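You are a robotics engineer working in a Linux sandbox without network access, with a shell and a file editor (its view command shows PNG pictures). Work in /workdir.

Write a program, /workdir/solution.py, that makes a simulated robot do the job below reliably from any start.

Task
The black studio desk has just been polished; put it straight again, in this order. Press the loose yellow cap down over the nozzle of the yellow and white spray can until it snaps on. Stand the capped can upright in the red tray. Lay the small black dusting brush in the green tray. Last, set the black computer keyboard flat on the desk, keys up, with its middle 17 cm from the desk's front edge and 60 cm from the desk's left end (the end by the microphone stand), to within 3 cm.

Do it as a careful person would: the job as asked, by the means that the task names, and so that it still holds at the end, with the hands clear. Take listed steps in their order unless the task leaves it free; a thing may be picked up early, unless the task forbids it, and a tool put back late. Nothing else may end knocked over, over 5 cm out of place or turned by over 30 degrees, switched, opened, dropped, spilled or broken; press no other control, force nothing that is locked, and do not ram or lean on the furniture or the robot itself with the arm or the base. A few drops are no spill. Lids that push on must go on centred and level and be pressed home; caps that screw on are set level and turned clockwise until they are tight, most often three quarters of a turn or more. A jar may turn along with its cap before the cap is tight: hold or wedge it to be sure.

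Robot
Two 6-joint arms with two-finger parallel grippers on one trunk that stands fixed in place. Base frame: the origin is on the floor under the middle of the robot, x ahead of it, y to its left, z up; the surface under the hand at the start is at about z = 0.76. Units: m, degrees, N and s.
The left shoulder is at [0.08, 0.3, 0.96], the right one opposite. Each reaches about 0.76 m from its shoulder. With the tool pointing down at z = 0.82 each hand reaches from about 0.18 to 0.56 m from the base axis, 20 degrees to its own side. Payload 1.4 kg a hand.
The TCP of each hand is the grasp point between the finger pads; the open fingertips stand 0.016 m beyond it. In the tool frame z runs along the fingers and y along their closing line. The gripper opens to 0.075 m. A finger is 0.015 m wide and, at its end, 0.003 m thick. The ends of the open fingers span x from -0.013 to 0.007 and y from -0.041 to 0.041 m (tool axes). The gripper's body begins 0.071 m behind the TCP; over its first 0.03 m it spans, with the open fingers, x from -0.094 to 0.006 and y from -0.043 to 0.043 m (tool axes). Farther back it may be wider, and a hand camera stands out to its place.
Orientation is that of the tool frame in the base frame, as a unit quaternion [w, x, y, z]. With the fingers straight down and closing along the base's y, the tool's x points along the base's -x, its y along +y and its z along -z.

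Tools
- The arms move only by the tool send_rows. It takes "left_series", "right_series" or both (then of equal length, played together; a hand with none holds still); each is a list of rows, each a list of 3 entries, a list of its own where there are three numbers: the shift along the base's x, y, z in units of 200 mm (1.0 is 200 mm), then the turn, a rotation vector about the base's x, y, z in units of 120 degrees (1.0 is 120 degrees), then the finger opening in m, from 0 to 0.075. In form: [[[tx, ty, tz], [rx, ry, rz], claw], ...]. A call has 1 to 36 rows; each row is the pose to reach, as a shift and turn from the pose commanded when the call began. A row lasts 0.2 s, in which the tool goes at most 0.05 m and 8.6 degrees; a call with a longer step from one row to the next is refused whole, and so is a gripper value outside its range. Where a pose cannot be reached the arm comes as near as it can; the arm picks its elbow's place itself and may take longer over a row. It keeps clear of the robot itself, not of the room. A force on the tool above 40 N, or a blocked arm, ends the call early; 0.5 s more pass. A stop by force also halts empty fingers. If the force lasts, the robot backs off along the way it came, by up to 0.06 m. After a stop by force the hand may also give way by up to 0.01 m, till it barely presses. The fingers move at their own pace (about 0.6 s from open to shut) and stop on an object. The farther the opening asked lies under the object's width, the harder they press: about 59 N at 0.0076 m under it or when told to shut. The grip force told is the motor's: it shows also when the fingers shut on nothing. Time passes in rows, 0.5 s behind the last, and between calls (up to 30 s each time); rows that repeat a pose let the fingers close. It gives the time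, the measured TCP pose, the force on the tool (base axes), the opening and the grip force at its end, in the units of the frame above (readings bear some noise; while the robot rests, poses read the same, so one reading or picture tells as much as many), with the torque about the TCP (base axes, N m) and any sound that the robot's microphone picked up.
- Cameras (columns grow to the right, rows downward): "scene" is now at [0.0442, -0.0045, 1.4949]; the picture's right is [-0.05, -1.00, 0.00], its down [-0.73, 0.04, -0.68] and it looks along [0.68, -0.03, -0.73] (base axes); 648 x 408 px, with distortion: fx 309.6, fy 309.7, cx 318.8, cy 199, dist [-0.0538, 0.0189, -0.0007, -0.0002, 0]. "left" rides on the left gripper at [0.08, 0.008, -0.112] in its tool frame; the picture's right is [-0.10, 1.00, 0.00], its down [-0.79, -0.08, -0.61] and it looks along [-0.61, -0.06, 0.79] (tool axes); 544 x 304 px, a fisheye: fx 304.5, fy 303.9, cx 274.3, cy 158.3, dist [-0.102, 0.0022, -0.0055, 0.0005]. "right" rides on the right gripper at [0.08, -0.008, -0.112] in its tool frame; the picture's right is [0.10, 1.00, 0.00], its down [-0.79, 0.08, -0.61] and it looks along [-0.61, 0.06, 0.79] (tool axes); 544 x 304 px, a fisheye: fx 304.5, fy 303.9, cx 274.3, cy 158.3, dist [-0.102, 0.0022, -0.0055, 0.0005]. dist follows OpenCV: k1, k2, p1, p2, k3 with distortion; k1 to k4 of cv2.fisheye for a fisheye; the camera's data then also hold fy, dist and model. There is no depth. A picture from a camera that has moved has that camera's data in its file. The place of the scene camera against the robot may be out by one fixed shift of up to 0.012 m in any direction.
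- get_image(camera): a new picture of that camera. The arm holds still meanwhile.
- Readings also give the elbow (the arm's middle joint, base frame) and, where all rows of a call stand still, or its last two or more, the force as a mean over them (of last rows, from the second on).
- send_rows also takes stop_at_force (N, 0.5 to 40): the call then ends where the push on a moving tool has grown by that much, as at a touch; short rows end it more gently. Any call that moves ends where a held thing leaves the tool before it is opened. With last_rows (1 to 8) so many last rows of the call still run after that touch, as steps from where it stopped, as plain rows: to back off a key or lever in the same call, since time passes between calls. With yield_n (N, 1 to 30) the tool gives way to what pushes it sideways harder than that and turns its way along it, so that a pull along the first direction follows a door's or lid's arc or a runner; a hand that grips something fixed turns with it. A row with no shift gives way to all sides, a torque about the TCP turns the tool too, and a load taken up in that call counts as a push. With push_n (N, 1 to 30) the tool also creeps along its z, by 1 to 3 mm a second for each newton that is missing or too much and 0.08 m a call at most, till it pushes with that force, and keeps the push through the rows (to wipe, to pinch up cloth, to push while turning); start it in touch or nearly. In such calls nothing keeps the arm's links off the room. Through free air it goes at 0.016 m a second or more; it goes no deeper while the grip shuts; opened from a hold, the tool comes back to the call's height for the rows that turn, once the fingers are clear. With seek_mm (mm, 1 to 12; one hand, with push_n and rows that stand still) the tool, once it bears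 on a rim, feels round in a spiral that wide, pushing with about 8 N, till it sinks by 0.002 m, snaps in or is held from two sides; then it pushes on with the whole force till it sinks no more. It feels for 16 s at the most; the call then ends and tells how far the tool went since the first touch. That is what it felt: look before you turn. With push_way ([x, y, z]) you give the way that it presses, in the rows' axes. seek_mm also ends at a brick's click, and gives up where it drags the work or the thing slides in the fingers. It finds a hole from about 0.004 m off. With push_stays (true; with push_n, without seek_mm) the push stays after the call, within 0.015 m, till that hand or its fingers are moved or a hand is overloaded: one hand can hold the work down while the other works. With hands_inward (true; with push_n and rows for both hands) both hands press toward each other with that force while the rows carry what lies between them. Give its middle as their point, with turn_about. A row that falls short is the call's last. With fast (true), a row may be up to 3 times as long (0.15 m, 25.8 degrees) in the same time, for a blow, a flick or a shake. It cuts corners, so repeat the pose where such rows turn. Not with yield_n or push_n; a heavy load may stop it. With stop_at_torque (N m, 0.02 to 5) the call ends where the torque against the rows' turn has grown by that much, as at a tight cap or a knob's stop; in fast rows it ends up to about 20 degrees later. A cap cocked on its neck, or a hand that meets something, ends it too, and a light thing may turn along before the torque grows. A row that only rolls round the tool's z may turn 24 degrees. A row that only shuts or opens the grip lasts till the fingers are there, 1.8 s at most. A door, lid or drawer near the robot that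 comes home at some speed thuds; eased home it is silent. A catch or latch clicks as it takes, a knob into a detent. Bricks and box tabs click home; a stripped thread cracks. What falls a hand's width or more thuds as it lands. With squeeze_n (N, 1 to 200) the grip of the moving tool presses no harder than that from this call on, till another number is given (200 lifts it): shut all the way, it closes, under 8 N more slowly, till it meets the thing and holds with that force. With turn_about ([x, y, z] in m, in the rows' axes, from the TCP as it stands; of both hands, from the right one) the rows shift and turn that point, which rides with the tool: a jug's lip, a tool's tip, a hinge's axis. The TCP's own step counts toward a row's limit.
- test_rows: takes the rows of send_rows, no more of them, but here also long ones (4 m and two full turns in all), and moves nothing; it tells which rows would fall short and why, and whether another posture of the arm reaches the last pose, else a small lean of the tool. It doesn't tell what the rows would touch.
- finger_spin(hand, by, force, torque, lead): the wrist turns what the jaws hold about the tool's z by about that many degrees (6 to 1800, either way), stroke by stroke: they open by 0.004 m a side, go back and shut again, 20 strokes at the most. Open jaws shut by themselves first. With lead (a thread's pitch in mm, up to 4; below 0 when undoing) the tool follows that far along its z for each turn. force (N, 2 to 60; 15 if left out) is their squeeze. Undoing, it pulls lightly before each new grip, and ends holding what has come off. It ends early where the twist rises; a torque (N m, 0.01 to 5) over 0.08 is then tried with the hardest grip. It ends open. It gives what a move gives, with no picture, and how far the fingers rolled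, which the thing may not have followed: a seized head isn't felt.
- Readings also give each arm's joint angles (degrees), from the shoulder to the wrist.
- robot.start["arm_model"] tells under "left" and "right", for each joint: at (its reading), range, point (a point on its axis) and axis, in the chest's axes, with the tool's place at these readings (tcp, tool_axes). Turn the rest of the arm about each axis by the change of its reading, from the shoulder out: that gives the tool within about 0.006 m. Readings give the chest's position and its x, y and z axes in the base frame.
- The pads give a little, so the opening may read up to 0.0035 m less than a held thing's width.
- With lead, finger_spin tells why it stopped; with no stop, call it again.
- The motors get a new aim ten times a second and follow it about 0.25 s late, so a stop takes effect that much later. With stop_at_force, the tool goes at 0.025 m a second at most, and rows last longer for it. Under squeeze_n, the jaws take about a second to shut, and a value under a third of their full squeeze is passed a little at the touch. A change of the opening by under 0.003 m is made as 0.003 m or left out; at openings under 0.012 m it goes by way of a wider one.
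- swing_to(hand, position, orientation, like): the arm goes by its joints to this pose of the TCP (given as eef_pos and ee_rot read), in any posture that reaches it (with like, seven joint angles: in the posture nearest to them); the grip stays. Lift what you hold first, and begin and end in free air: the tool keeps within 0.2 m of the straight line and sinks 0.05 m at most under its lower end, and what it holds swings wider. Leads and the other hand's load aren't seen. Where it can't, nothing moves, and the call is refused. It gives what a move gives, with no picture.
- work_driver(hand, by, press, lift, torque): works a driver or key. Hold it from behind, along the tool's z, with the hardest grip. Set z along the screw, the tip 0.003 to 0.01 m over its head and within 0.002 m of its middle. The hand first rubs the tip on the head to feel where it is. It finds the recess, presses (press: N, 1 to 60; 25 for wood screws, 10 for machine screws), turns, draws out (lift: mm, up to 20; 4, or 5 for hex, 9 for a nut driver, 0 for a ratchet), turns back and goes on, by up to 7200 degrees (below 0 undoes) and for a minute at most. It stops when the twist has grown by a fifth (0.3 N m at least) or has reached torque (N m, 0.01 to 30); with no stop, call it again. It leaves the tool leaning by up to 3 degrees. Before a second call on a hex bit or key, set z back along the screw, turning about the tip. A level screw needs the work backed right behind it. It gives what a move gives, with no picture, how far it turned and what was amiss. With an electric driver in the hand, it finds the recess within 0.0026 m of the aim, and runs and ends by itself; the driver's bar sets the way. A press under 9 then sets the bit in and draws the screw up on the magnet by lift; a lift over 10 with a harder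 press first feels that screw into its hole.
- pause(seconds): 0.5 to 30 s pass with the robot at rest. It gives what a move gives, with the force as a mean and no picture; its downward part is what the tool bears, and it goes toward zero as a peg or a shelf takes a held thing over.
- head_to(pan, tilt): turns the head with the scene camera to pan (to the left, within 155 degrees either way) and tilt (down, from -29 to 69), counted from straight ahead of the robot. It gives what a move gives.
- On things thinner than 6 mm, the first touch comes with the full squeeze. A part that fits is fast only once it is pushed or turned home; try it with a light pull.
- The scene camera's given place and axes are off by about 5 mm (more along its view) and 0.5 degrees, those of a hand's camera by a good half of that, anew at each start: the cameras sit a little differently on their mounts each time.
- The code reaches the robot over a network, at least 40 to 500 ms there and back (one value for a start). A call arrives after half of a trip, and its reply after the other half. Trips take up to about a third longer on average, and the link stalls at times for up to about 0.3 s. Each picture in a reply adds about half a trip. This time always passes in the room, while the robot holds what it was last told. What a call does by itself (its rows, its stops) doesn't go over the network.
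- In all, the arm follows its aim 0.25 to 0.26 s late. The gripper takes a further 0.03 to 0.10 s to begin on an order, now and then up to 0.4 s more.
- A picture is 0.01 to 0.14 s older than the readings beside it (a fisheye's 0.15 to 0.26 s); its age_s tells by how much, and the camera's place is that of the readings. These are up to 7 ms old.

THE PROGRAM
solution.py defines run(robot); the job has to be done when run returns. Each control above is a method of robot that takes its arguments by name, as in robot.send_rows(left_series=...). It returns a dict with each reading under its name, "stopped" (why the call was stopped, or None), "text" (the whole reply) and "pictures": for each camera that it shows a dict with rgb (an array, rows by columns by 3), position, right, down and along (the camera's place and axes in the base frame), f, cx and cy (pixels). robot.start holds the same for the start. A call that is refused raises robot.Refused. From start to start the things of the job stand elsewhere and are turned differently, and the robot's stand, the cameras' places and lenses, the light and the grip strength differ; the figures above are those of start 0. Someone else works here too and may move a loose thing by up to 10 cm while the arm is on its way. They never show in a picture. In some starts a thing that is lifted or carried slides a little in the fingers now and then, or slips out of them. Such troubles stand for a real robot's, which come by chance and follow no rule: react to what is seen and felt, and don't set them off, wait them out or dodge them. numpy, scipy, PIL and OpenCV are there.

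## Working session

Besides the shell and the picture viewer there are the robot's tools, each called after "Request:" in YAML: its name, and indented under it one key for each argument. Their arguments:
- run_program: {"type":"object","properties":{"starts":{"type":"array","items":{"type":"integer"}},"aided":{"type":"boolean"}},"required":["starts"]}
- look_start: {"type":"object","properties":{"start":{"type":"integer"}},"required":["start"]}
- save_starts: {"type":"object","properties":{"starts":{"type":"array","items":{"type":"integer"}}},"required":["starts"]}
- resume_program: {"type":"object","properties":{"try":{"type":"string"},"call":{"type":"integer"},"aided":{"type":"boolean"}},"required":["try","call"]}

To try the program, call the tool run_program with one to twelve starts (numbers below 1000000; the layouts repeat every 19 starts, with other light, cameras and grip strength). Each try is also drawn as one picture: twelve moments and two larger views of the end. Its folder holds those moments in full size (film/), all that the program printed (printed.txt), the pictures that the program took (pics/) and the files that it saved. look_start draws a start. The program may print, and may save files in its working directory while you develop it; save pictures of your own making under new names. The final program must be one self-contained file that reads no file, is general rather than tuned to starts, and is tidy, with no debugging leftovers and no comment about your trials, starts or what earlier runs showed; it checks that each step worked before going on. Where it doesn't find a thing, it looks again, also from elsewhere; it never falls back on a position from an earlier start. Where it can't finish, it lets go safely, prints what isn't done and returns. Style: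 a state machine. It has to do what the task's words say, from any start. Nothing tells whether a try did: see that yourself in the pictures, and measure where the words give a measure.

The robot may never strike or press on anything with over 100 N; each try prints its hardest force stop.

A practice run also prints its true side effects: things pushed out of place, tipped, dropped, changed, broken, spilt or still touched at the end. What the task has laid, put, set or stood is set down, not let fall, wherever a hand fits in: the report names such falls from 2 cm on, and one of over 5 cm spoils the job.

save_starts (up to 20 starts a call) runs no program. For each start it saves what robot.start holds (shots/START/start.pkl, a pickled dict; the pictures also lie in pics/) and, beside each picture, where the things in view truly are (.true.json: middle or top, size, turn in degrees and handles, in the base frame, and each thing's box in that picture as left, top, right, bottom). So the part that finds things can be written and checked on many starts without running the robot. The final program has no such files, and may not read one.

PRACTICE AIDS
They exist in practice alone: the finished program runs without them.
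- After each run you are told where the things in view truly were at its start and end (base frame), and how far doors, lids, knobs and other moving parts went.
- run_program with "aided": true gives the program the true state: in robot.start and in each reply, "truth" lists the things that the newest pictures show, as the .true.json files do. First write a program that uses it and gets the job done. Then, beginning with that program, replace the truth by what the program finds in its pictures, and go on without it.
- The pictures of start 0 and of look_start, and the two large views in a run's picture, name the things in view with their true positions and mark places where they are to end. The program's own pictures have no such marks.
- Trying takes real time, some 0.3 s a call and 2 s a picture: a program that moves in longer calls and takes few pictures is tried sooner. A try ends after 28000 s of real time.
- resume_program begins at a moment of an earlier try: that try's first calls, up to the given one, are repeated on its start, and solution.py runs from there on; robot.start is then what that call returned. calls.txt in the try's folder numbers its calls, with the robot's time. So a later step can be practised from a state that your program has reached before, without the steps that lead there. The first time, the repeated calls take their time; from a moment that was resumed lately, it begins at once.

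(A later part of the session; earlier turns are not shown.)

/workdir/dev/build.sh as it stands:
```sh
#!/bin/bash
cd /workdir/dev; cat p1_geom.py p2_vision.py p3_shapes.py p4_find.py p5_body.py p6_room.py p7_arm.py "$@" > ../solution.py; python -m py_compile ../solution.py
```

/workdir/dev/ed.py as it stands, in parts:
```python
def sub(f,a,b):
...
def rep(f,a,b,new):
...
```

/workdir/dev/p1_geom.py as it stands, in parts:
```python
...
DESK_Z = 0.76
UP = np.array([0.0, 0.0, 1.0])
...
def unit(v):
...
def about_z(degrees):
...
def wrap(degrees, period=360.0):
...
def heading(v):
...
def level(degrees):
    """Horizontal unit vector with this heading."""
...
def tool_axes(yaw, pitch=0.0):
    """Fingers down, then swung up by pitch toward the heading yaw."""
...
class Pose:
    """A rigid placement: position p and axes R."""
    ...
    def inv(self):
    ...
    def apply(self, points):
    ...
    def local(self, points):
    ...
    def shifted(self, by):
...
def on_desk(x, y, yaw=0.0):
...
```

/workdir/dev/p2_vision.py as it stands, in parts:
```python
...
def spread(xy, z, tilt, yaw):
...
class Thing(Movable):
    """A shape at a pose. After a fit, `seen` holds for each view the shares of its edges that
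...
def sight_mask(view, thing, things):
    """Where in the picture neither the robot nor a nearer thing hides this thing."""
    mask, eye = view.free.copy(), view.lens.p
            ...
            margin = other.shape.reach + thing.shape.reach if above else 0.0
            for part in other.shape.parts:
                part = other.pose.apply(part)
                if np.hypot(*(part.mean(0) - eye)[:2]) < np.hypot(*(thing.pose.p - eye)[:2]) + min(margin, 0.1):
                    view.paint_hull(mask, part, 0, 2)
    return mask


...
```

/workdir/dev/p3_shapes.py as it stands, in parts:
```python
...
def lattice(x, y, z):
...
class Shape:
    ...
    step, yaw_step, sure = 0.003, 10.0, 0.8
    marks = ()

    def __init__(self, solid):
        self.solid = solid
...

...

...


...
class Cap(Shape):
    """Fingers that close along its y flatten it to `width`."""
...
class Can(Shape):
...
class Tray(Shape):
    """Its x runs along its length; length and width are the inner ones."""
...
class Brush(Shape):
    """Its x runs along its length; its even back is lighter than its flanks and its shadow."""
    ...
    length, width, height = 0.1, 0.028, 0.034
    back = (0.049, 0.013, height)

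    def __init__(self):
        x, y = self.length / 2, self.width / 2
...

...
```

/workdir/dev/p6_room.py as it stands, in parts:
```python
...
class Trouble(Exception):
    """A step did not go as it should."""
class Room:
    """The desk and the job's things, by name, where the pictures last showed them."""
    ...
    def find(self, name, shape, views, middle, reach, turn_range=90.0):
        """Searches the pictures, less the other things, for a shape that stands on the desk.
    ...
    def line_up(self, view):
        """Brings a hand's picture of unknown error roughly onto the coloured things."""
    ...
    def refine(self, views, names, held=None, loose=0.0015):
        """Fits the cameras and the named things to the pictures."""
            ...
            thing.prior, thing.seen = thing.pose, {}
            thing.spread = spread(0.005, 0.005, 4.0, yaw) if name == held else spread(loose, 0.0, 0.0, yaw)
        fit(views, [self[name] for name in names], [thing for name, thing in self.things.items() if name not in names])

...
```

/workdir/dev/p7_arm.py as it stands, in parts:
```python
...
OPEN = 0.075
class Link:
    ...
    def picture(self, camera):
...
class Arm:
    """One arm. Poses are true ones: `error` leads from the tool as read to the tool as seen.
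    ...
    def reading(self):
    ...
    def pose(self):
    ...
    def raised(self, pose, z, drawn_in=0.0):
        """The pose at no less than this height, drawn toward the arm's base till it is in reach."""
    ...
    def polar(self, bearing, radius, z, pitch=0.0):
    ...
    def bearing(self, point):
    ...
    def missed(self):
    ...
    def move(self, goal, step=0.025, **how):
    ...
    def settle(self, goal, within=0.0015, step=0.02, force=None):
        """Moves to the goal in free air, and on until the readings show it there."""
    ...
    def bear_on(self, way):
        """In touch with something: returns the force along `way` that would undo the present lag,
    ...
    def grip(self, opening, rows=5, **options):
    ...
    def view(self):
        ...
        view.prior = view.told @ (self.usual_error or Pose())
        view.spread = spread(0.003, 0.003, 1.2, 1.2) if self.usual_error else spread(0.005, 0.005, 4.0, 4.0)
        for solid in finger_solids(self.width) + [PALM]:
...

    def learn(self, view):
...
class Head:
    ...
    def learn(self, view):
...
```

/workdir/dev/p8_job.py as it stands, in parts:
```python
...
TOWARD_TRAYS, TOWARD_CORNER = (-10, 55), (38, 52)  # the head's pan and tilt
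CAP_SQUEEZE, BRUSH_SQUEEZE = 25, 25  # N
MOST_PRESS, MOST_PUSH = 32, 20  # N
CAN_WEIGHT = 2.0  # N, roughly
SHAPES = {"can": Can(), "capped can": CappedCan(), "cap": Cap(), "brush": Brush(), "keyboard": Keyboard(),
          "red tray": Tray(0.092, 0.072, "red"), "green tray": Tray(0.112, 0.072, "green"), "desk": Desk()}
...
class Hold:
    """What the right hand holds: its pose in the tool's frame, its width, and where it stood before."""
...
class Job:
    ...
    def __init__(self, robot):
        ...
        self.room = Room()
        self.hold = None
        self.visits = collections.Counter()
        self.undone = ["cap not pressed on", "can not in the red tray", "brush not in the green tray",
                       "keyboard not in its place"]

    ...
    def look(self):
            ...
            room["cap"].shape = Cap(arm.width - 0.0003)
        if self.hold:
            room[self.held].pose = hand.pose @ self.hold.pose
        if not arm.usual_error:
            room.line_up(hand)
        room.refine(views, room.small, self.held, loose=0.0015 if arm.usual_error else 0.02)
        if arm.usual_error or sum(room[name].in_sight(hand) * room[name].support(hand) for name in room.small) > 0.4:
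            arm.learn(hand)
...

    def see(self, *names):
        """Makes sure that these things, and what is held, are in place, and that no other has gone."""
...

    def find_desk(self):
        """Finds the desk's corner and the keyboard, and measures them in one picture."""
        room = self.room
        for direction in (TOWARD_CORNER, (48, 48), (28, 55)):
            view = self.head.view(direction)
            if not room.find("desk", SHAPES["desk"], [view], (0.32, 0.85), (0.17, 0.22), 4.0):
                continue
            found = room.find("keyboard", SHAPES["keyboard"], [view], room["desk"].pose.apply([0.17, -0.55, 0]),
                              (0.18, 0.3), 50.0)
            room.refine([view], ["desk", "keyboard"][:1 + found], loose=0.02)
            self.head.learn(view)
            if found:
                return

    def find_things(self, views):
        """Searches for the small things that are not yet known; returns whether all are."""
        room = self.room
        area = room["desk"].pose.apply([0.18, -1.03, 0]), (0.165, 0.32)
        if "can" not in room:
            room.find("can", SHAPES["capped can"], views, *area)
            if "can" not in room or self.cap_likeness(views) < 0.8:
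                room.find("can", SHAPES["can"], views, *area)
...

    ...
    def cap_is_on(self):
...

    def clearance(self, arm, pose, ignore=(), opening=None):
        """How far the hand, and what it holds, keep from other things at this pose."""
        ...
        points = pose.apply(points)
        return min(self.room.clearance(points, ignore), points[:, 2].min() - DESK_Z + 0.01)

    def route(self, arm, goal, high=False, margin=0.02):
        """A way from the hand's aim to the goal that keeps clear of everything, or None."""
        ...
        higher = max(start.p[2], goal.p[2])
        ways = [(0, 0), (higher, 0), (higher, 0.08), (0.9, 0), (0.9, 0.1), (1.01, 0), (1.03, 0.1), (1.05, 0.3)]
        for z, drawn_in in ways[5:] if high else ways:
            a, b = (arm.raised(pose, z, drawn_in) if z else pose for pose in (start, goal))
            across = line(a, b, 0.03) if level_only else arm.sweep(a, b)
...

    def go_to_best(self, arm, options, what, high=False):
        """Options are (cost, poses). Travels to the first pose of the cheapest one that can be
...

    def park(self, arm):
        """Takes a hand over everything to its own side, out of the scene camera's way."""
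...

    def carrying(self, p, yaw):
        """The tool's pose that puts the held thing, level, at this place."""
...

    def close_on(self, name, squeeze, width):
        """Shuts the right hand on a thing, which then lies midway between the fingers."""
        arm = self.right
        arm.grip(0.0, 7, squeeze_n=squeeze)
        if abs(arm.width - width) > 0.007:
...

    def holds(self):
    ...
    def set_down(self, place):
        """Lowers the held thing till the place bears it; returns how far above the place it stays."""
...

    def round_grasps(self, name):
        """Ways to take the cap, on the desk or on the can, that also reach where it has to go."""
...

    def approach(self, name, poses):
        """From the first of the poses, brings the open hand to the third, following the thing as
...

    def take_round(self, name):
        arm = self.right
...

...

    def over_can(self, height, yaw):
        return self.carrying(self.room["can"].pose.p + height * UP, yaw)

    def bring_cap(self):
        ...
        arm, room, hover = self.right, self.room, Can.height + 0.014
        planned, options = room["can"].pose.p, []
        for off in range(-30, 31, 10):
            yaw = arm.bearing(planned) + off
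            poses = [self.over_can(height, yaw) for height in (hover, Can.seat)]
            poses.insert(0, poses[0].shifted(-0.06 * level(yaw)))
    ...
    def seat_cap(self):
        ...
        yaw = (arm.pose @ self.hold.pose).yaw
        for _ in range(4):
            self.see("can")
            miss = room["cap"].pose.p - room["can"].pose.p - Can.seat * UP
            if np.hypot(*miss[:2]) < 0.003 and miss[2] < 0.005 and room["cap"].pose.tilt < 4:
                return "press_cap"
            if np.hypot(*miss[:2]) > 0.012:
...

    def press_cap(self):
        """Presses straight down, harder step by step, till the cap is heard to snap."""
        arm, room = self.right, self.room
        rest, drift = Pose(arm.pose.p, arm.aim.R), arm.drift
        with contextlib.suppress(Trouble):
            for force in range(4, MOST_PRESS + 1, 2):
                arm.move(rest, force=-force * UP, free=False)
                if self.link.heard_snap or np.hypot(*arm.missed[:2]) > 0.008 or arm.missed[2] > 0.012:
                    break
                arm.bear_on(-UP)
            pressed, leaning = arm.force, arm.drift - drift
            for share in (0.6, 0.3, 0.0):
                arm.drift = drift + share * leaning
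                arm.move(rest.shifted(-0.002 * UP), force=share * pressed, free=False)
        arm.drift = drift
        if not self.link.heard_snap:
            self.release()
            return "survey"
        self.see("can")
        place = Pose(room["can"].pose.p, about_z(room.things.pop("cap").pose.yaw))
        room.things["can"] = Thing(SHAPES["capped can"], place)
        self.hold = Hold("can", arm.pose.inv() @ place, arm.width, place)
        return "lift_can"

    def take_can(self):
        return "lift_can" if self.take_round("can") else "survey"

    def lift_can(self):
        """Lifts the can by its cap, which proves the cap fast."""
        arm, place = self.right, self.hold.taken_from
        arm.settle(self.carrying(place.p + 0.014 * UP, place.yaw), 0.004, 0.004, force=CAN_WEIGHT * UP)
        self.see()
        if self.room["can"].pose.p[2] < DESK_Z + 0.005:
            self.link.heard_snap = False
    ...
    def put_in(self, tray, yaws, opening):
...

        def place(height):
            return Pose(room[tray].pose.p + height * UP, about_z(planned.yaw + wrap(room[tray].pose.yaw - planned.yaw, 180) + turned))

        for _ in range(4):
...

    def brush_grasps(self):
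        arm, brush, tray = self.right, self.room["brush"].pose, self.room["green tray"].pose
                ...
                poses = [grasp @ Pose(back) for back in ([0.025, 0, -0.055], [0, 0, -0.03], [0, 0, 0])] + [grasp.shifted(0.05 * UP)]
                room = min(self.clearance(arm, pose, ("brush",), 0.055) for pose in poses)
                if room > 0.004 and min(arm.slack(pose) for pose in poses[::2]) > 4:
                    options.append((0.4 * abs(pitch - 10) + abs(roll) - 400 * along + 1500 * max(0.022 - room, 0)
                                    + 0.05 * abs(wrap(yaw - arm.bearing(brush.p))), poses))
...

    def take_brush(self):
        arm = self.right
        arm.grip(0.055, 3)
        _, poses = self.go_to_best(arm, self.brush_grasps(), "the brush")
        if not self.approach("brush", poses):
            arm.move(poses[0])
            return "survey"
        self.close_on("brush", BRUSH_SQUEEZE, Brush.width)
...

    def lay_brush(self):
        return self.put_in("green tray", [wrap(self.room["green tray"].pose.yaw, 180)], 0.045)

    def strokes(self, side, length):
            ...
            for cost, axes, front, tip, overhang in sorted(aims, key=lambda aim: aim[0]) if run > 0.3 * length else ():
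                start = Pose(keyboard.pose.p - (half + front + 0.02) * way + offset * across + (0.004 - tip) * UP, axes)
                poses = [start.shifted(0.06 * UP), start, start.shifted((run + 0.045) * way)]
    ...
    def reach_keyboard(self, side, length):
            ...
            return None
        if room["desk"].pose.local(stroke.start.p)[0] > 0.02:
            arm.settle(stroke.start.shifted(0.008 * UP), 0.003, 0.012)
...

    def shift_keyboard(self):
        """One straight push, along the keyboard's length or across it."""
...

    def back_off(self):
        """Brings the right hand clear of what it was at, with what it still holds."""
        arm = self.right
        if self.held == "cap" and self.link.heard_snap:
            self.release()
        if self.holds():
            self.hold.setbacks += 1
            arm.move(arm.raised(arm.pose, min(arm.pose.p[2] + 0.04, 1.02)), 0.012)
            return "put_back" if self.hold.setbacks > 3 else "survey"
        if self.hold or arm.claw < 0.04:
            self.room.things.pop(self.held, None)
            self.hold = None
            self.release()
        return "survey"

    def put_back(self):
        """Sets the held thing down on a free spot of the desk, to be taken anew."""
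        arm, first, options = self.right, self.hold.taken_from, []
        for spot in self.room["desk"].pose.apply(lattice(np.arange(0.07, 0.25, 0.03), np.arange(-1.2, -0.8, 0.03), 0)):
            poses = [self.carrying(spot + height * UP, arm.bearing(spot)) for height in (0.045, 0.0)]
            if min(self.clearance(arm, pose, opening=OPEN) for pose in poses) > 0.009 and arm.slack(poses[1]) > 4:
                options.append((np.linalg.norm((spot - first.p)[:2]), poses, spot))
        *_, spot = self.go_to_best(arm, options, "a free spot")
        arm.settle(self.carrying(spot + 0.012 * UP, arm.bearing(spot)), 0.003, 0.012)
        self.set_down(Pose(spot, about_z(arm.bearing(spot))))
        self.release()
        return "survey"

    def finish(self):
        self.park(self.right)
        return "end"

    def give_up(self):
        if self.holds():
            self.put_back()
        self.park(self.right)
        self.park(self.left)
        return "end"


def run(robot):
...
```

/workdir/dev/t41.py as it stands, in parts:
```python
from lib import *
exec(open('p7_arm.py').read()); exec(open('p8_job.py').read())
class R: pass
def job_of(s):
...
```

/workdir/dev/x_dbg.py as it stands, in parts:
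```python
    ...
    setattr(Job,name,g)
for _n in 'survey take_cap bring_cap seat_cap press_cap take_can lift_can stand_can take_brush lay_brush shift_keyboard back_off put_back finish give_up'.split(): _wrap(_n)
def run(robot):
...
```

View /workdir/pics/a.png

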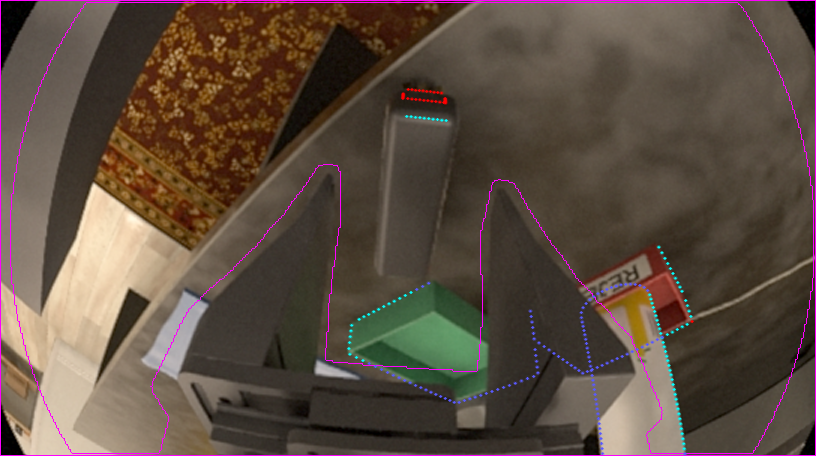

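```bash
cd /workdir/dev; cp p8_job.py old_p8b.py; cat ed.py; python - <<'E'
from ed import *
f='p8_job.py'
sub(f,'''CAP_SQUEEZE, BRUSH_SQUEEZE = 25, 25  # N
MOST_PRESS, MOST_PUSH = 32, 20  # N
''','''SQUEEZE, PRESSING_SQUEEZE = 25, 45  # N
MOST_PRESS, MOST_PUSH = 38, 20  # N
PRESS_RADIUS = 0.45  # farther from its base than this, the arm gives way before it presses hard enough
BRUSH_OPENING = 0.048
''')
sub(f,'''        self.hold = None
        self.visits''','''        self.hold = None
        self.press_radius, self.desk_felt = PRESS_RADIUS, False
        self.visits''')
# looking
rep(f,'''    def find_desk(self):''','''    def find_things(self''','''    def find_desk(self):
        """Finds the desk's corner and the keyboard, and measures them in one picture."""
        room = self.room
        for direction in (TOWARD_CORNER, (48, 48), (28, 55)):
            view = self.head.view(direction)
            if not room.find("desk", SHAPES["desk"], [view], (0.32, 0.85), (0.17, 0.22), 4.0):
                continue
            middle = room["desk"].pose.apply([0.17, -0.55, 0])
            found = room.find("keyboard", SHAPES["keyboard"], [view], middle, (0.18, 0.3), 50.0)
            room.refine([view], ["desk", "keyboard"][:1 + found], loose=0.02)
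            if found:
                return

    def tie_corner_view(self):
        """Fits the view of the desk's corner to the small things, whose places the hand has seen."""
        view = self.head.view(TOWARD_CORNER)
        self.room.line_up(view)
        self.room.refine([view], self.room.small, loose=0.0005)
        self.head.learn(view)

''')
rep(f,'''    def park(self, arm):''','''    def carrying(self''','''    def step_clear(self, arm):
        """A short step to where the hand has most room."""
        steps = [0.04 * unit(level(way) + rise * UP) for way in range(0, 360, 45) for rise in (0.2, 1.0)]
        steps = [step for step in steps if arm.slack(arm.aim.shifted(step)) > 0]
        if steps:
            arm.move(arm.aim.shifted(max(steps, key=lambda step: sum(
                self.clearance(arm, arm.aim.shifted(share * step)) / share for share in (0.25, 0.5, 1.0)))), 0.012)

    def park(self, arm):
        """Takes a hand over everything to its own side, out of the scene camera's way."""
        if arm is self.left:
            goals = [arm.polar(90, 0.26, 1.0)]
        elif self.hold:
            z = DESK_Z + 0.27 - self.room[self.held].shape.height
            goals = [self.carrying(arm.polar(bearing, radius, z).p, bearing)
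                     for radius in (0.3, 0.36, 0.42) for bearing in (-30, -45, -60)]
        else:
            goals = [arm.polar(-30, 0.3, 1.0)]
        for _ in range(4):
            if min(np.linalg.norm(goal.p - arm.pose.p) for goal in goals) < 0.03:
                return
            try:
                self.go_to_best(arm, [(0, [goal]) for goal in goals if arm.slack(goal) > 2], "the side", high=True)
            except Trouble:
                self.step_clear(arm)
        raise Trouble("no clear way to the side")

''')
sub(f,'''        ways = [(0, 0), (higher, 0), (higher, 0.08), (0.9, 0), (0.9, 0.1), (1.01, 0), (1.03, 0.1), (1.05, 0.3)]
        for z, drawn_in in ways[5:] if high else ways:
''','''        ways = [] if high else [(0, 0)] + [(higher + rise, drawn_in) for rise in (0, 0.03, 0.07) for drawn_in in (0, 0.09)]
        for z, drawn_in in ways + [(1.01, 0), (1.03, 0.1), (1.05, 0.3)]:
''')
sub(f,'''    def close_on(self, name, squeeze, width):''','''    def close_on(self, name, width):''')
sub(f,"arm.grip(0.0, 7, squeeze_n=squeeze)","arm.grip(0.0, 7, squeeze_n=SQUEEZE)")
sub(f,'''        if self.hold:
            return {"cap": "bring_cap", "can": "stand_can", "brush": "lay_brush"}[self.held]
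''','''        if self.hold:
            return {"cap": "bring_cap", "can": "stand_can" if self.cap_is_on() else "put_down", "brush": "lay_brush"}[self.held]
        if arm.usual_error and TOWARD_CORNER not in self.head.errors:
            self.tie_corner_view()
            self.find_desk()
''')
rep(f,'''    def round_grasps(self''','''    def approach(self''','''    def round_grasps(self, name, height, pitches, later=()):
        """Ways to take a round thing at this height, at pitches that also reach the later places."""
        arm, point, options = self.right, self.room[name].pose.p + height * UP, []
        for pitch in pitches:
            slack = min([arm.slack(Pose(p, tool_axes(arm.bearing(p), pitch))) for p in later], default=20)
            for off in range(-70, 71, 10) if slack > 4 else ():
                grasp = Pose(point, tool_axes(arm.bearing(point) + off, pitch))
                poses = [grasp @ Pose([0, 0, -back]) for back in (0.065, 0.03, 0.0)] + [grasp.shifted(0.045 * UP)]
                room = min(self.clearance(arm, pose, (name,), OPEN) for pose in poses)
                if room > 0.004 and min(arm.slack(pose) for pose in poses[::2]) > 4:
                    options.append((pitch + 0.15 * abs(off) + 2 * max(8 - slack, 0) + 1500 * max(0.025 - room, 0), poses))
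        return options

    def grasps_by_cap(self, name):
        later = [self.room["red tray"].pose.p + 0.245 * UP, self.room["can"].pose.p + 0.245 * UP]
        return self.round_grasps(name, self.room[name].shape.height - 0.022, range(20, 51, 5), later)

''')
rep(f,'''    def take_round(self''','''    def over_can(self''','''    def take(self, name, grasps, opening, width):
        """Grips a thing by the best of the grasps. Returns False if it has been moved meanwhile."""
        arm = self.right
        arm.grip(opening, 2)
        _, poses = self.go_to_best(arm, grasps, f"the {name}")
        if not self.approach(name, poses):
            arm.move(poses[0])
            return False
        self.close_on(name, width)
        return True

    def lift(self, height):
        self.right.move(self.right.aim.shifted(height * UP), 0.012)
        self.see()

    def hindrance(self, spot, margin=0.0):
        """By how far a can on this spot is too far out for pressing, or in the way to the cap."""
        arm, cap = self.right, self.room["cap"].pose.p
        toward = level(arm.bearing(cap))
        aside = np.linalg.norm(spot - cap - np.clip((spot - cap) @ toward, -0.2, 0) * toward)
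        return max(np.hypot(*(spot - arm.base)[:2]) + margin - self.press_radius, 0) + max(0.09 + margin - aside, 0)

    def fetch_can(self):
        """Takes the bare can by its body, to stand it where the cap can be pressed on."""
        if not self.take("can", self.round_grasps("can", 0.142, (40, 45, 50, 55, 60)), OPEN, 2 * Can.radius):
            return "survey"
        self.lift(0.025)
        return "put_down"

    def take_cap(self):
        room, on_can = self.room, self.cap_is_on()
        if on_can:
            place = room["can"].pose
            room.things.update(can=Thing(SHAPES["can"], place), cap=Thing(SHAPES["cap"], place.shifted(Can.seat * UP)))
        elif self.hindrance(room["can"].pose.p) > 0 and self.visits["fetch_can"] < 4:
            return "fetch_can"
        if not self.take("cap", self.grasps_by_cap("cap"), OPEN, 2 * Cap.radius):
            return "survey"
        if on_can:
            return "seat_cap"
        self.lift(0.04)
        return "bring_cap"

''')
sub(f,'''        planned, options = room["can"].pose.p, []
''','''        planned, options = room["can"].pose.p, []
        if np.hypot(*(planned - arm.base)[:2]) > self.press_radius + 0.03 and self.visits["fetch_can"] < 4:
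            return "put_down"
''')
sub(f,'''            if np.hypot(*miss[:2]) < 0.003 and miss[2] < 0.005 and room["cap"].pose.tilt < 4:
''','''            if self.link.heard_snap or (np.hypot(*miss[:2]) < 0.003 and miss[2] < 0.005 and room["cap"].pose.tilt < 4):
''')
rep(f,'''    def press_cap(self):''','''    def lift_can(self''','''    def press_cap(self):
        """Presses straight down, harder step by step, till the cap is heard to snap."""
        arm, room = self.right, self.room
        arm.grip(0.0, 3, squeeze_n=PRESSING_SQUEEZE)
        rest, drift = Pose(arm.pose.p, arm.aim.R), arm.drift
        with contextlib.suppress(Trouble):
            for force in range(4, MOST_PRESS + 1, 2):
                arm.move(rest, force=-force * UP, free=False)
                if self.link.heard_snap or np.hypot(*arm.missed[:2]) > 0.009 or arm.missed[2] > 0.014:
                    break
                arm.bear_on(-UP)
            pressed, leaning = arm.force, arm.drift - drift
            for share in (0.6, 0.3, 0.0):
                arm.drift = drift + share * leaning
                arm.move(rest.shifted(-0.002 * UP), force=share * pressed, free=False)
        arm.drift = drift
        if not self.link.heard_snap:
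            self.press_radius = max(self.press_radius - 0.04, 0.37)
            arm.grip(0.0, 3, squeeze_n=SQUEEZE)
            arm.move(arm.pose.shifted(0.02 * UP), 0.006)
            self.see("can")
            arm.move(self.over_can(Can.height + 0.014, (arm.pose @ self.hold.pose).yaw), 0.01)
            return "bring_cap"
        self.see("can")
        place = Pose(room["can"].pose.p, about_z(room.things.pop("cap").pose.yaw))
        room.things["can"] = Thing(SHAPES["capped can"], place)
        self.hold = Hold("can", arm.pose.inv() @ place, arm.width, place)
        return "lift_can"

    def take_can(self):
        return "lift_can" if self.take("can", self.grasps_by_cap("can"), OPEN, 2 * Cap.radius) else "survey"

''')
rep(f,'''        for _ in range(4):
            self.see(tray)''','''    def brush_grasps(self''','''        for along in (0.0, -0.005, 0.005):
            for _ in range(4):
                self.see(tray)
                goal = place(Tray.height + 0.007, along)
                if np.linalg.norm((room[name].pose.p - goal.p) * [1, 1, 0.3]) < 0.0025 and room[name].pose.tilt < 3:
                    break
                arm.settle(self.carrying(goal.p, goal.yaw), 0.002)
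            goal = place(0.018, along)
            arm.settle(self.carrying(goal.p, goal.yaw), 0.002, 0.006)
            if self.set_down(place(Tray.floor, along)) < 0.005:
                self.release(opening)
                return "survey"
            arm.move(arm.pose.shifted(0.022 * UP), 0.008, force=(0, 0, 0))
        raise Trouble(f"the {name} does not go down into the {tray}")

''')
sub(f,'''        def place(height):
            return Pose(room[tray].pose.p + height * UP, about_z(planned.yaw + wrap(room[tray].pose.yaw - planned.yaw, 180) + turned))
''','''        def place(height, along):
            yaw = planned.yaw + wrap(room[tray].pose.yaw - planned.yaw, 180) + turned
            return Pose(room[tray].pose.p + height * UP + along * level(yaw), about_z(yaw))
''')
sub(f,'''self.clearance(arm, pose, ("brush",), 0.055)''','''self.clearance(arm, pose, ("brush",), BRUSH_OPENING)''')
sub(f,"0.4 * abs(pitch - 10)","0.4 * abs(pitch - 28)")
rep(f,'''    def take_brush(self):''','''    def lay_brush(self''','''    def take_brush(self):
        if not self.take("brush", self.brush_grasps(), BRUSH_OPENING, Brush.width):
            return "survey"
        self.lift(0.045)
        return "lay_brush"

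''')
sub(f,"180)], 0.045)","180)], BRUSH_OPENING)")
rep(f,'''        if room["desk"].pose.local(stroke.start.p)[0] > 0.02:''','''    def shift_keyboard(self''','''        if not self.desk_felt and room["desk"].pose.local(stroke.start.p)[0] > 0.02:
            self.feel_desk(stroke.start.shifted(-TIP_HEIGHT * UP))
        return stroke

    def feel_desk(self, touching):
        """Lowers the left fingertips in small steps till the desk stops them, which they should at
        this pose, and corrects the hand's height by what is found."""
        arm, heights = self.left, []
        arm.settle(touching.shifted(0.016 * UP), 0.003, 0.012)
        for depth in np.arange(-0.013, 0.017, 0.003):
            arm.move(touching.shifted(-depth * UP), free=False)
            heights.append(arm.pose.p[2] - touching.p[2])
            if len(heights) > 3 and heights[-3] - heights[-1] < 0.0025:
                arm.error = arm.reading.inv() @ arm.pose.shifted(-heights[-2] * UP)
                arm.aim, self.desk_felt = arm.pose, True
                return
        raise Trouble("the fingertips did not come down on the desk")

''')
sub(f,"BRUSH_OPENING = 0.048\n","BRUSH_OPENING = 0.048\nTIP_HEIGHT = 0.005  # of the fingertips above the desk when they push\n")
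sub(f,"(half + front + 0.02) * way + offset * across + (0.004 - tip) * UP","(half + front + 0.022) * way + offset * across + (TIP_HEIGHT - tip) * UP")
rep(f,'''    def back_off(self):''','''    def finish(self''','''    def back_off(self):
        """Brings the right hand clear of what it was at, with what it still holds."""
        arm = self.right
        if self.held == "cap" and self.link.heard_snap:
            self.release()
        if self.holds():
            self.hold.setbacks += 1
            arm.move(arm.raised(arm.pose, min(arm.pose.p[2] + 0.04, 1.02)), 0.012, force=np.maximum(arm.force, 0))
            return "survey" if self.hold.setbacks < 3 else "put_down" if self.hold.setbacks < 6 else "give_up"
        if self.hold or arm.claw < 0.04:
            self.room.things.pop(self.held, None)
            self.hold = None
            self.release()
        return "survey"

    def free_spots(self):
        """Places on the desk for the held thing, as options. A bare can goes where it is best capped."""
        arm, room, options = self.right, self.room, []
        here = (arm.pose @ self.hold.pose).p
        for spot in room["desk"].pose.apply(lattice(np.arange(0.06, 0.25, 0.02), np.arange(-1.16, -0.8, 0.02), 0)):
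            poses = [self.carrying(spot + height * UP, arm.bearing(spot)) for height in (0.025, 0.0)]
            clear = self.clearance(arm, poses[1], opening=OPEN, over_desk=False)
            if clear > 0.012:
                cost = np.hypot(*(spot - here)[:2]) + 5 * max(0.035 - clear, 0)
                if self.held == "can" and "cap" in room:
                    cost += 10 * self.hindrance(spot, 0.03)
                options.append((cost, poses, Pose(spot, about_z(arm.bearing(spot)))))
        return options

    def put_down(self):
        """Sets the held thing down on a free spot of the desk."""
        arm = self.right
        *_, place = self.go_to_best(arm, self.free_spots(), "a free spot")
        if self.hold.setbacks < 3:
            self.see()
        arm.settle(self.carrying(place.p + 0.014 * UP, place.yaw), 0.004, 0.008)
        if self.set_down(place) > 0.008:
            raise Trouble(f"the {self.held} does not come down on the desk")
        self.release()
        return "survey"

''')
sub(f,'''        if self.holds():
            self.put_back()
''','''        """Lets go of what is held, on a free spot or else right below, and clears the hands away."""
        if self.holds():
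            with contextlib.suppress(Trouble):
                self.put_down()
        if self.holds():
            below = self.right.pose @ self.hold.pose
            self.set_down(on_desk(*below.p[:2], below.yaw))
            self.release()
''')
sub(f,'''    def clearance(self, arm, pose, ignore=(), opening=None):''','''    def clearance(self, arm, pose, ignore=(), opening=None, over_desk=True):''')
sub(f,"points[:, 2].min() - DESK_Z + 0.01)","points[:, 2].min() - DESK_Z + 0.01 if over_desk else 1.0)")
sub('x_dbg.py','survey take_cap','survey fetch_can take_cap'); sub('x_dbg.py','put_back','put_down')
# vision: yellow behind yellow
sub('p2_vision.py','''                if np.hypot(*(part.mean(0) - eye)[:2]) < np.hypot(*(thing.pose.p - eye)[:2]) + min(margin, 0.1):
''','''                nearer = np.hypot(*(part.mean(0) - eye)[:2]) < np.hypot(*(thing.pose.p - eye)[:2]) + min(margin, 0.1)
                if nearer or alike:
''')
sub('p2_vision.py','''            for part in other.shape.parts:
                part = other.pose.apply(part)
                nearer''','''            alike = thing.shape.is_round and other.shape.is_round and abs(thing.pose.p[2] - other.pose.p[2]) < 0.1
            for part in other.shape.parts:
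                part = other.pose.apply(part)
                nearer''')
sub('p2_vision.py','''"""Where in the picture neither the robot nor a nearer thing hides this thing."""''','''"""Where in the picture neither the robot, nor a nearer thing, nor one of its colour hides this thing."""''')
sub('p6_room.py','''            thing.spread = spread(0.005, 0.005, 4.0, yaw) if name == held else spread(loose, 0.0, 0.0, yaw)
''','''            thing.spread = spread(*thing.shape.play, yaw) if name == held else spread(loose, 0.0, 0.0, yaw)
''')
sub('p3_shapes.py','''    marks = ()

''','''    play = (0.005, 0.005, 4.0)  # how far, between two looks, it may shift, sink and tilt in the fingers
    marks = ()

''')
sub('p3_shapes.py','''    back = (0.049, 0.013, height)
''','''    back = (0.049, 0.013, height)
    play = (0.001, 0.0015, 1.5)
''')
sub('p7_arm.py','spread(0.003, 0.003, 1.2, 1.2)','spread(0.004, 0.003, 1.2, 1.2)')
E
cat > t42.py <<'E'
from t41 import *
import time
for s in range(19):
    j=job_of(s); arm=j.right; can=j.room['can'].pose.p; h=j.hindrance(can); out=[s,can[:2],j.room['cap'].pose.p[:2],round(h,3)]
    if h>0:
        t=time.time()
        o=sorted(j.round_grasps('can',0.142,(40,45,50,55,60)),key=lambda o:o[0]); g=o[0][1][2]
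        place=Pose(can,about_z(heading(np.cross(g.R[:,1],UP)))); j.hold=Hold('can',g.inv()@place,0.055,place); arm.claw=0
        arm.aim=g.shifted(0.025*UP); arm.link.readings=dict(arm.link.readings); 
        Arm.pose=property(lambda a:a.aim); Arm.width=property(lambda a:0.055)
        for c,p,pl in sorted(j.free_spots(),key=lambda o:o[0])[:12]:
            r=j.route(arm,p[0])
            if r and arm.slack(p[1])>0: break
        out+=['grasp',round(o[0][0]),'->',pl.p[:2],round(c,3),'r',round(np.hypot(*(pl.p-arm.base)[:2]),3),'lift',round(max(q.p[2] for q in r)-g.p[2],3),round(time.time()-t,1)]
        j.hold=None; j.room['can'].pose=pl
    o=sorted(j.grasps_by_cap('cap'),key=lambda o:o[0]); g=o[0][1][2]
    print(*out,'cap pitch',round(np.degrees(np.arccos(-g.R[2,2]))),'cost',round(o[0][0]))
E
python t42.py
```

```text
def sub(f,a,b):
    s=open(f).read(); assert s.count(a)>=1,(f,a); open(f,'w').write(s.replace(a,b,1))
def rep(f,a,b,new):
    s=open(f).read(); i=s.index(a); j=s.index(b,i); open(f,'w').write(s[:i]+new+s[j:])
0 [ 0.547 -0.022] [0.4    0.0005] 0.111 grasp 40 -> [ 0.36   -0.2545] 0.313 r 0.303 lift 0.055 1.3 cap pitch 25 cost 29
1 [ 0.481 -0.136] [ 0.4    -0.0995] 0.003 grasp 40 -> [ 0.44   -0.2145] 0.159 r 0.39 lift 0.055 1.4 cap pitch 20 cost 24
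2 [ 0.415 -0.179] [ 0.4    -0.0995] 0.014 grasp 40 -> [ 0.42   -0.2345] 0.056 r 0.366 lift 0.025 1.4 cap pitch 20 cost 24
3 [ 0.544 -0.053] [ 0.45   -0.0495] 0.093 grasp 40 -> [ 0.43   -0.2045] 0.194 r 0.382 lift 0.055 1.5 cap pitch 30 cost 34
4 [ 0.474 -0.115] [ 0.35   -0.0995] 0.003 grasp 40 -> [ 0.37   -0.2345] 0.181 r 0.317 lift 0.055 1.5 cap pitch 20 cost 24
5 [ 0.489 -0.066] [ 0.35   -0.0495] 0.038 grasp 40 -> [ 0.31   -0.2445] 0.26 r 0.256 lift 0.055 1.5 cap pitch 20 cost 24
6 [ 0.503 -0.048] [ 0.35   -0.0495] 0.06 grasp 40 -> [ 0.31   -0.2445] 0.283 r 0.256 lift 0.055 1.5 cap pitch 20 cost 24
7 [ 0.551 -0.072] [ 0.45   -0.0995] 0.091 grasp 40 -> [ 0.47   -0.2345] 0.204 r 0.415 lift 0.055 1.6 cap pitch 30 cost 54
8 [ 0.467 -0.065] [ 0.35   -0.0495] 0.02 grasp 40 -> [ 0.39   -0.1845] 0.208 r 0.35 lift 0.055 1.5 cap pitch 20 cost 24
9 [ 0.554 -0.055] [ 0.4    -0.0495] 0.101 grasp 40 -> [ 0.36   -0.2445] 0.289 r 0.305 lift 0.055 1.7 cap pitch 20 cost 28
10 [ 0.433 -0.151] [ 0.4    -0.0495] 0 cap pitch 25 cost 61
11 [ 0.492 -0.075] [ 0.4    -0.0995] 0.037 grasp 40 -> [ 0.44   -0.2145] 0.258 r 0.39 lift 0.055 1.3 cap pitch 20 cost 24
12 [0.503 0.024] [0.4    0.0005] 0.099 grasp 40 -> [ 0.44   -0.1345] 0.237 r 0.415 lift 0.055 1.5 cap pitch 25 cost 31
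13 [ 0.514 -0.046] [ 0.4    -0.0995] 0.07 grasp 40 -> [ 0.42   -0.2345] 0.211 r 0.366 lift 0.055 1.6 cap pitch 20 cost 24
14 [ 0.493 -0.048] [ 0.4    -0.0495] 0.051 grasp 40 -> [ 0.42   -0.1845] 0.155 r 0.378 lift 0.055 1.0 cap pitch 20 cost 28
15 [ 0.494 -0.065] [ 0.35   -0.0495] 0.044 grasp 40 -> [ 0.39   -0.1845] 0.225 r 0.35 lift 0.055 1.1 cap pitch 20 cost 24
16 [0.456 0.004] [0.35   0.0005] 0.049 grasp 40 -> [ 0.31   -0.2345] 0.295 r 0.259 lift 0.055 1.1 cap pitch 20 cost 24
17 [0.529 0.002] [ 0.45   -0.0495] 0.108 grasp 40 -> [ 0.41   -0.2245] 0.256 r 0.358 lift 0.095 1.2 cap pitch 30 cost 34
18 [ 0.553 -0.06 ] [ 0.4    -0.0995] 0.098 grasp 40 -> [ 0.44   -0.2145] 0.291 r 0.39 lift 0.055 1.1 cap pitch 20 cost 24
```

```bash
cd /workdir/dev; python - <<'E'
from ed import *
f='p8_job.py'
sub(f,'''        return max(np.hypot(*(spot - arm.base)[:2]) + margin - self.press_radius, 0) + max(0.09 + margin - aside, 0)
''','''        radius = np.hypot(*(spot - arm.base)[:2])
        return max(radius + margin - self.press_radius, 0) + max(0.1 + margin / 2 - aside, 0) + 0.15 * max(0.31 + margin - radius, 0)
''')
E
python t42.py | cut -c1-150; cat > x_tmp.py <<'E'
_sh=Room.shows
Room.shows=lambda self,n,v: True if n=='brush' else _sh(self,n,v)
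E
./build.sh p8_job.py x_log.py x_dbg.py x_tmp.py
```

```text
0 [ 0.547 -0.022] [0.4    0.0005] 0.111 grasp 40 -> [ 0.36   -0.2545] 0.368 r 0.303 lift 0.055 1.8 cap pitch 25 cost 29
1 [ 0.481 -0.136] [ 0.4    -0.0995] 0.013 grasp 40 -> [ 0.44   -0.2145] 0.153 r 0.39 lift 0.055 1.3 cap pitch 20 cost 24
2 [ 0.415 -0.179] [ 0.4    -0.0995] 0.024 grasp 40 -> [ 0.42   -0.2345] 0.056 r 0.366 lift 0.025 1.3 cap pitch 20 cost 24
3 [ 0.544 -0.053] [ 0.45   -0.0495] 0.099 grasp 40 -> [ 0.45   -0.1845] 0.176 r 0.407 lift 0.055 1.6 cap pitch 30 cost 34
4 [ 0.474 -0.115] [ 0.35   -0.0995] 0.003 grasp 40 -> [ 0.39   -0.2145] 0.195 r 0.341 lift 0.055 1.4 cap pitch 20 cost 24
5 [ 0.489 -0.066] [ 0.35   -0.0495] 0.038 grasp 40 -> [ 0.33   -0.2245] 0.361 r 0.28 lift 0.055 1.4 cap pitch 20 cost 24
6 [ 0.503 -0.048] [ 0.35   -0.0495] 0.06 grasp 40 -> [ 0.35   -0.2245] 0.406 r 0.3 lift 0.055 1.3 cap pitch 20 cost 24
7 [ 0.551 -0.072] [ 0.45   -0.0995] 0.091 grasp 40 -> [ 0.47   -0.2345] 0.204 r 0.415 lift 0.055 1.5 cap pitch 30 cost 54
8 [ 0.467 -0.065] [ 0.35   -0.0495] 0.02 grasp 40 -> [ 0.39   -0.1845] 0.208 r 0.35 lift 0.055 1.4 cap pitch 20 cost 24
9 [ 0.554 -0.055] [ 0.4    -0.0495] 0.101 grasp 40 -> [ 0.36   -0.2445] 0.341 r 0.305 lift 0.055 1.6 cap pitch 20 cost 28
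10 [ 0.433 -0.151] [ 0.4    -0.0495] 0.0 cap pitch 25 cost 61
11 [ 0.492 -0.075] [ 0.4    -0.0995] 0.042 grasp 40 -> [ 0.44   -0.2145] 0.252 r 0.39 lift 0.055 1.4 cap pitch 20 cost 24
12 [0.503 0.024] [0.4    0.0005] 0.099 grasp 40 -> [ 0.44   -0.1345] 0.237 r 0.415 lift 0.055 1.7 cap pitch 25 cost 31
13 [ 0.514 -0.046] [ 0.4    -0.0995] 0.07 grasp 40 -> [ 0.42   -0.2345] 0.211 r 0.366 lift 0.055 1.5 cap pitch 20 cost 24
14 [ 0.493 -0.048] [ 0.4    -0.0495] 0.058 grasp 40 -> [ 0.42   -0.1845] 0.155 r 0.378 lift 0.055 1.4 cap pitch 20 cost 28
15 [ 0.494 -0.065] [ 0.35   -0.0495] 0.044 grasp 40 -> [ 0.39   -0.1845] 0.225 r 0.35 lift 0.055 1.4 cap pitch 20 cost 24
16 [0.456 0.004] [0.35   0.0005] 0.049 grasp 40 -> [ 0.31   -0.2145] 0.411 r 0.264 lift 0.055 1.2 cap pitch 20 cost 24
17 [0.529 0.002] [ 0.45   -0.0495] 0.113 grasp 40 -> [ 0.41   -0.2245] 0.256 r 0.358 lift 0.095 1.3 cap pitch 30 cost 34
18 [ 0.553 -0.06 ] [ 0.4    -0.0995] 0.098 grasp 40 -> [ 0.44   -0.2145] 0.285 r 0.39 lift 0.055 1.2 cap pitch 20 cost 24
```

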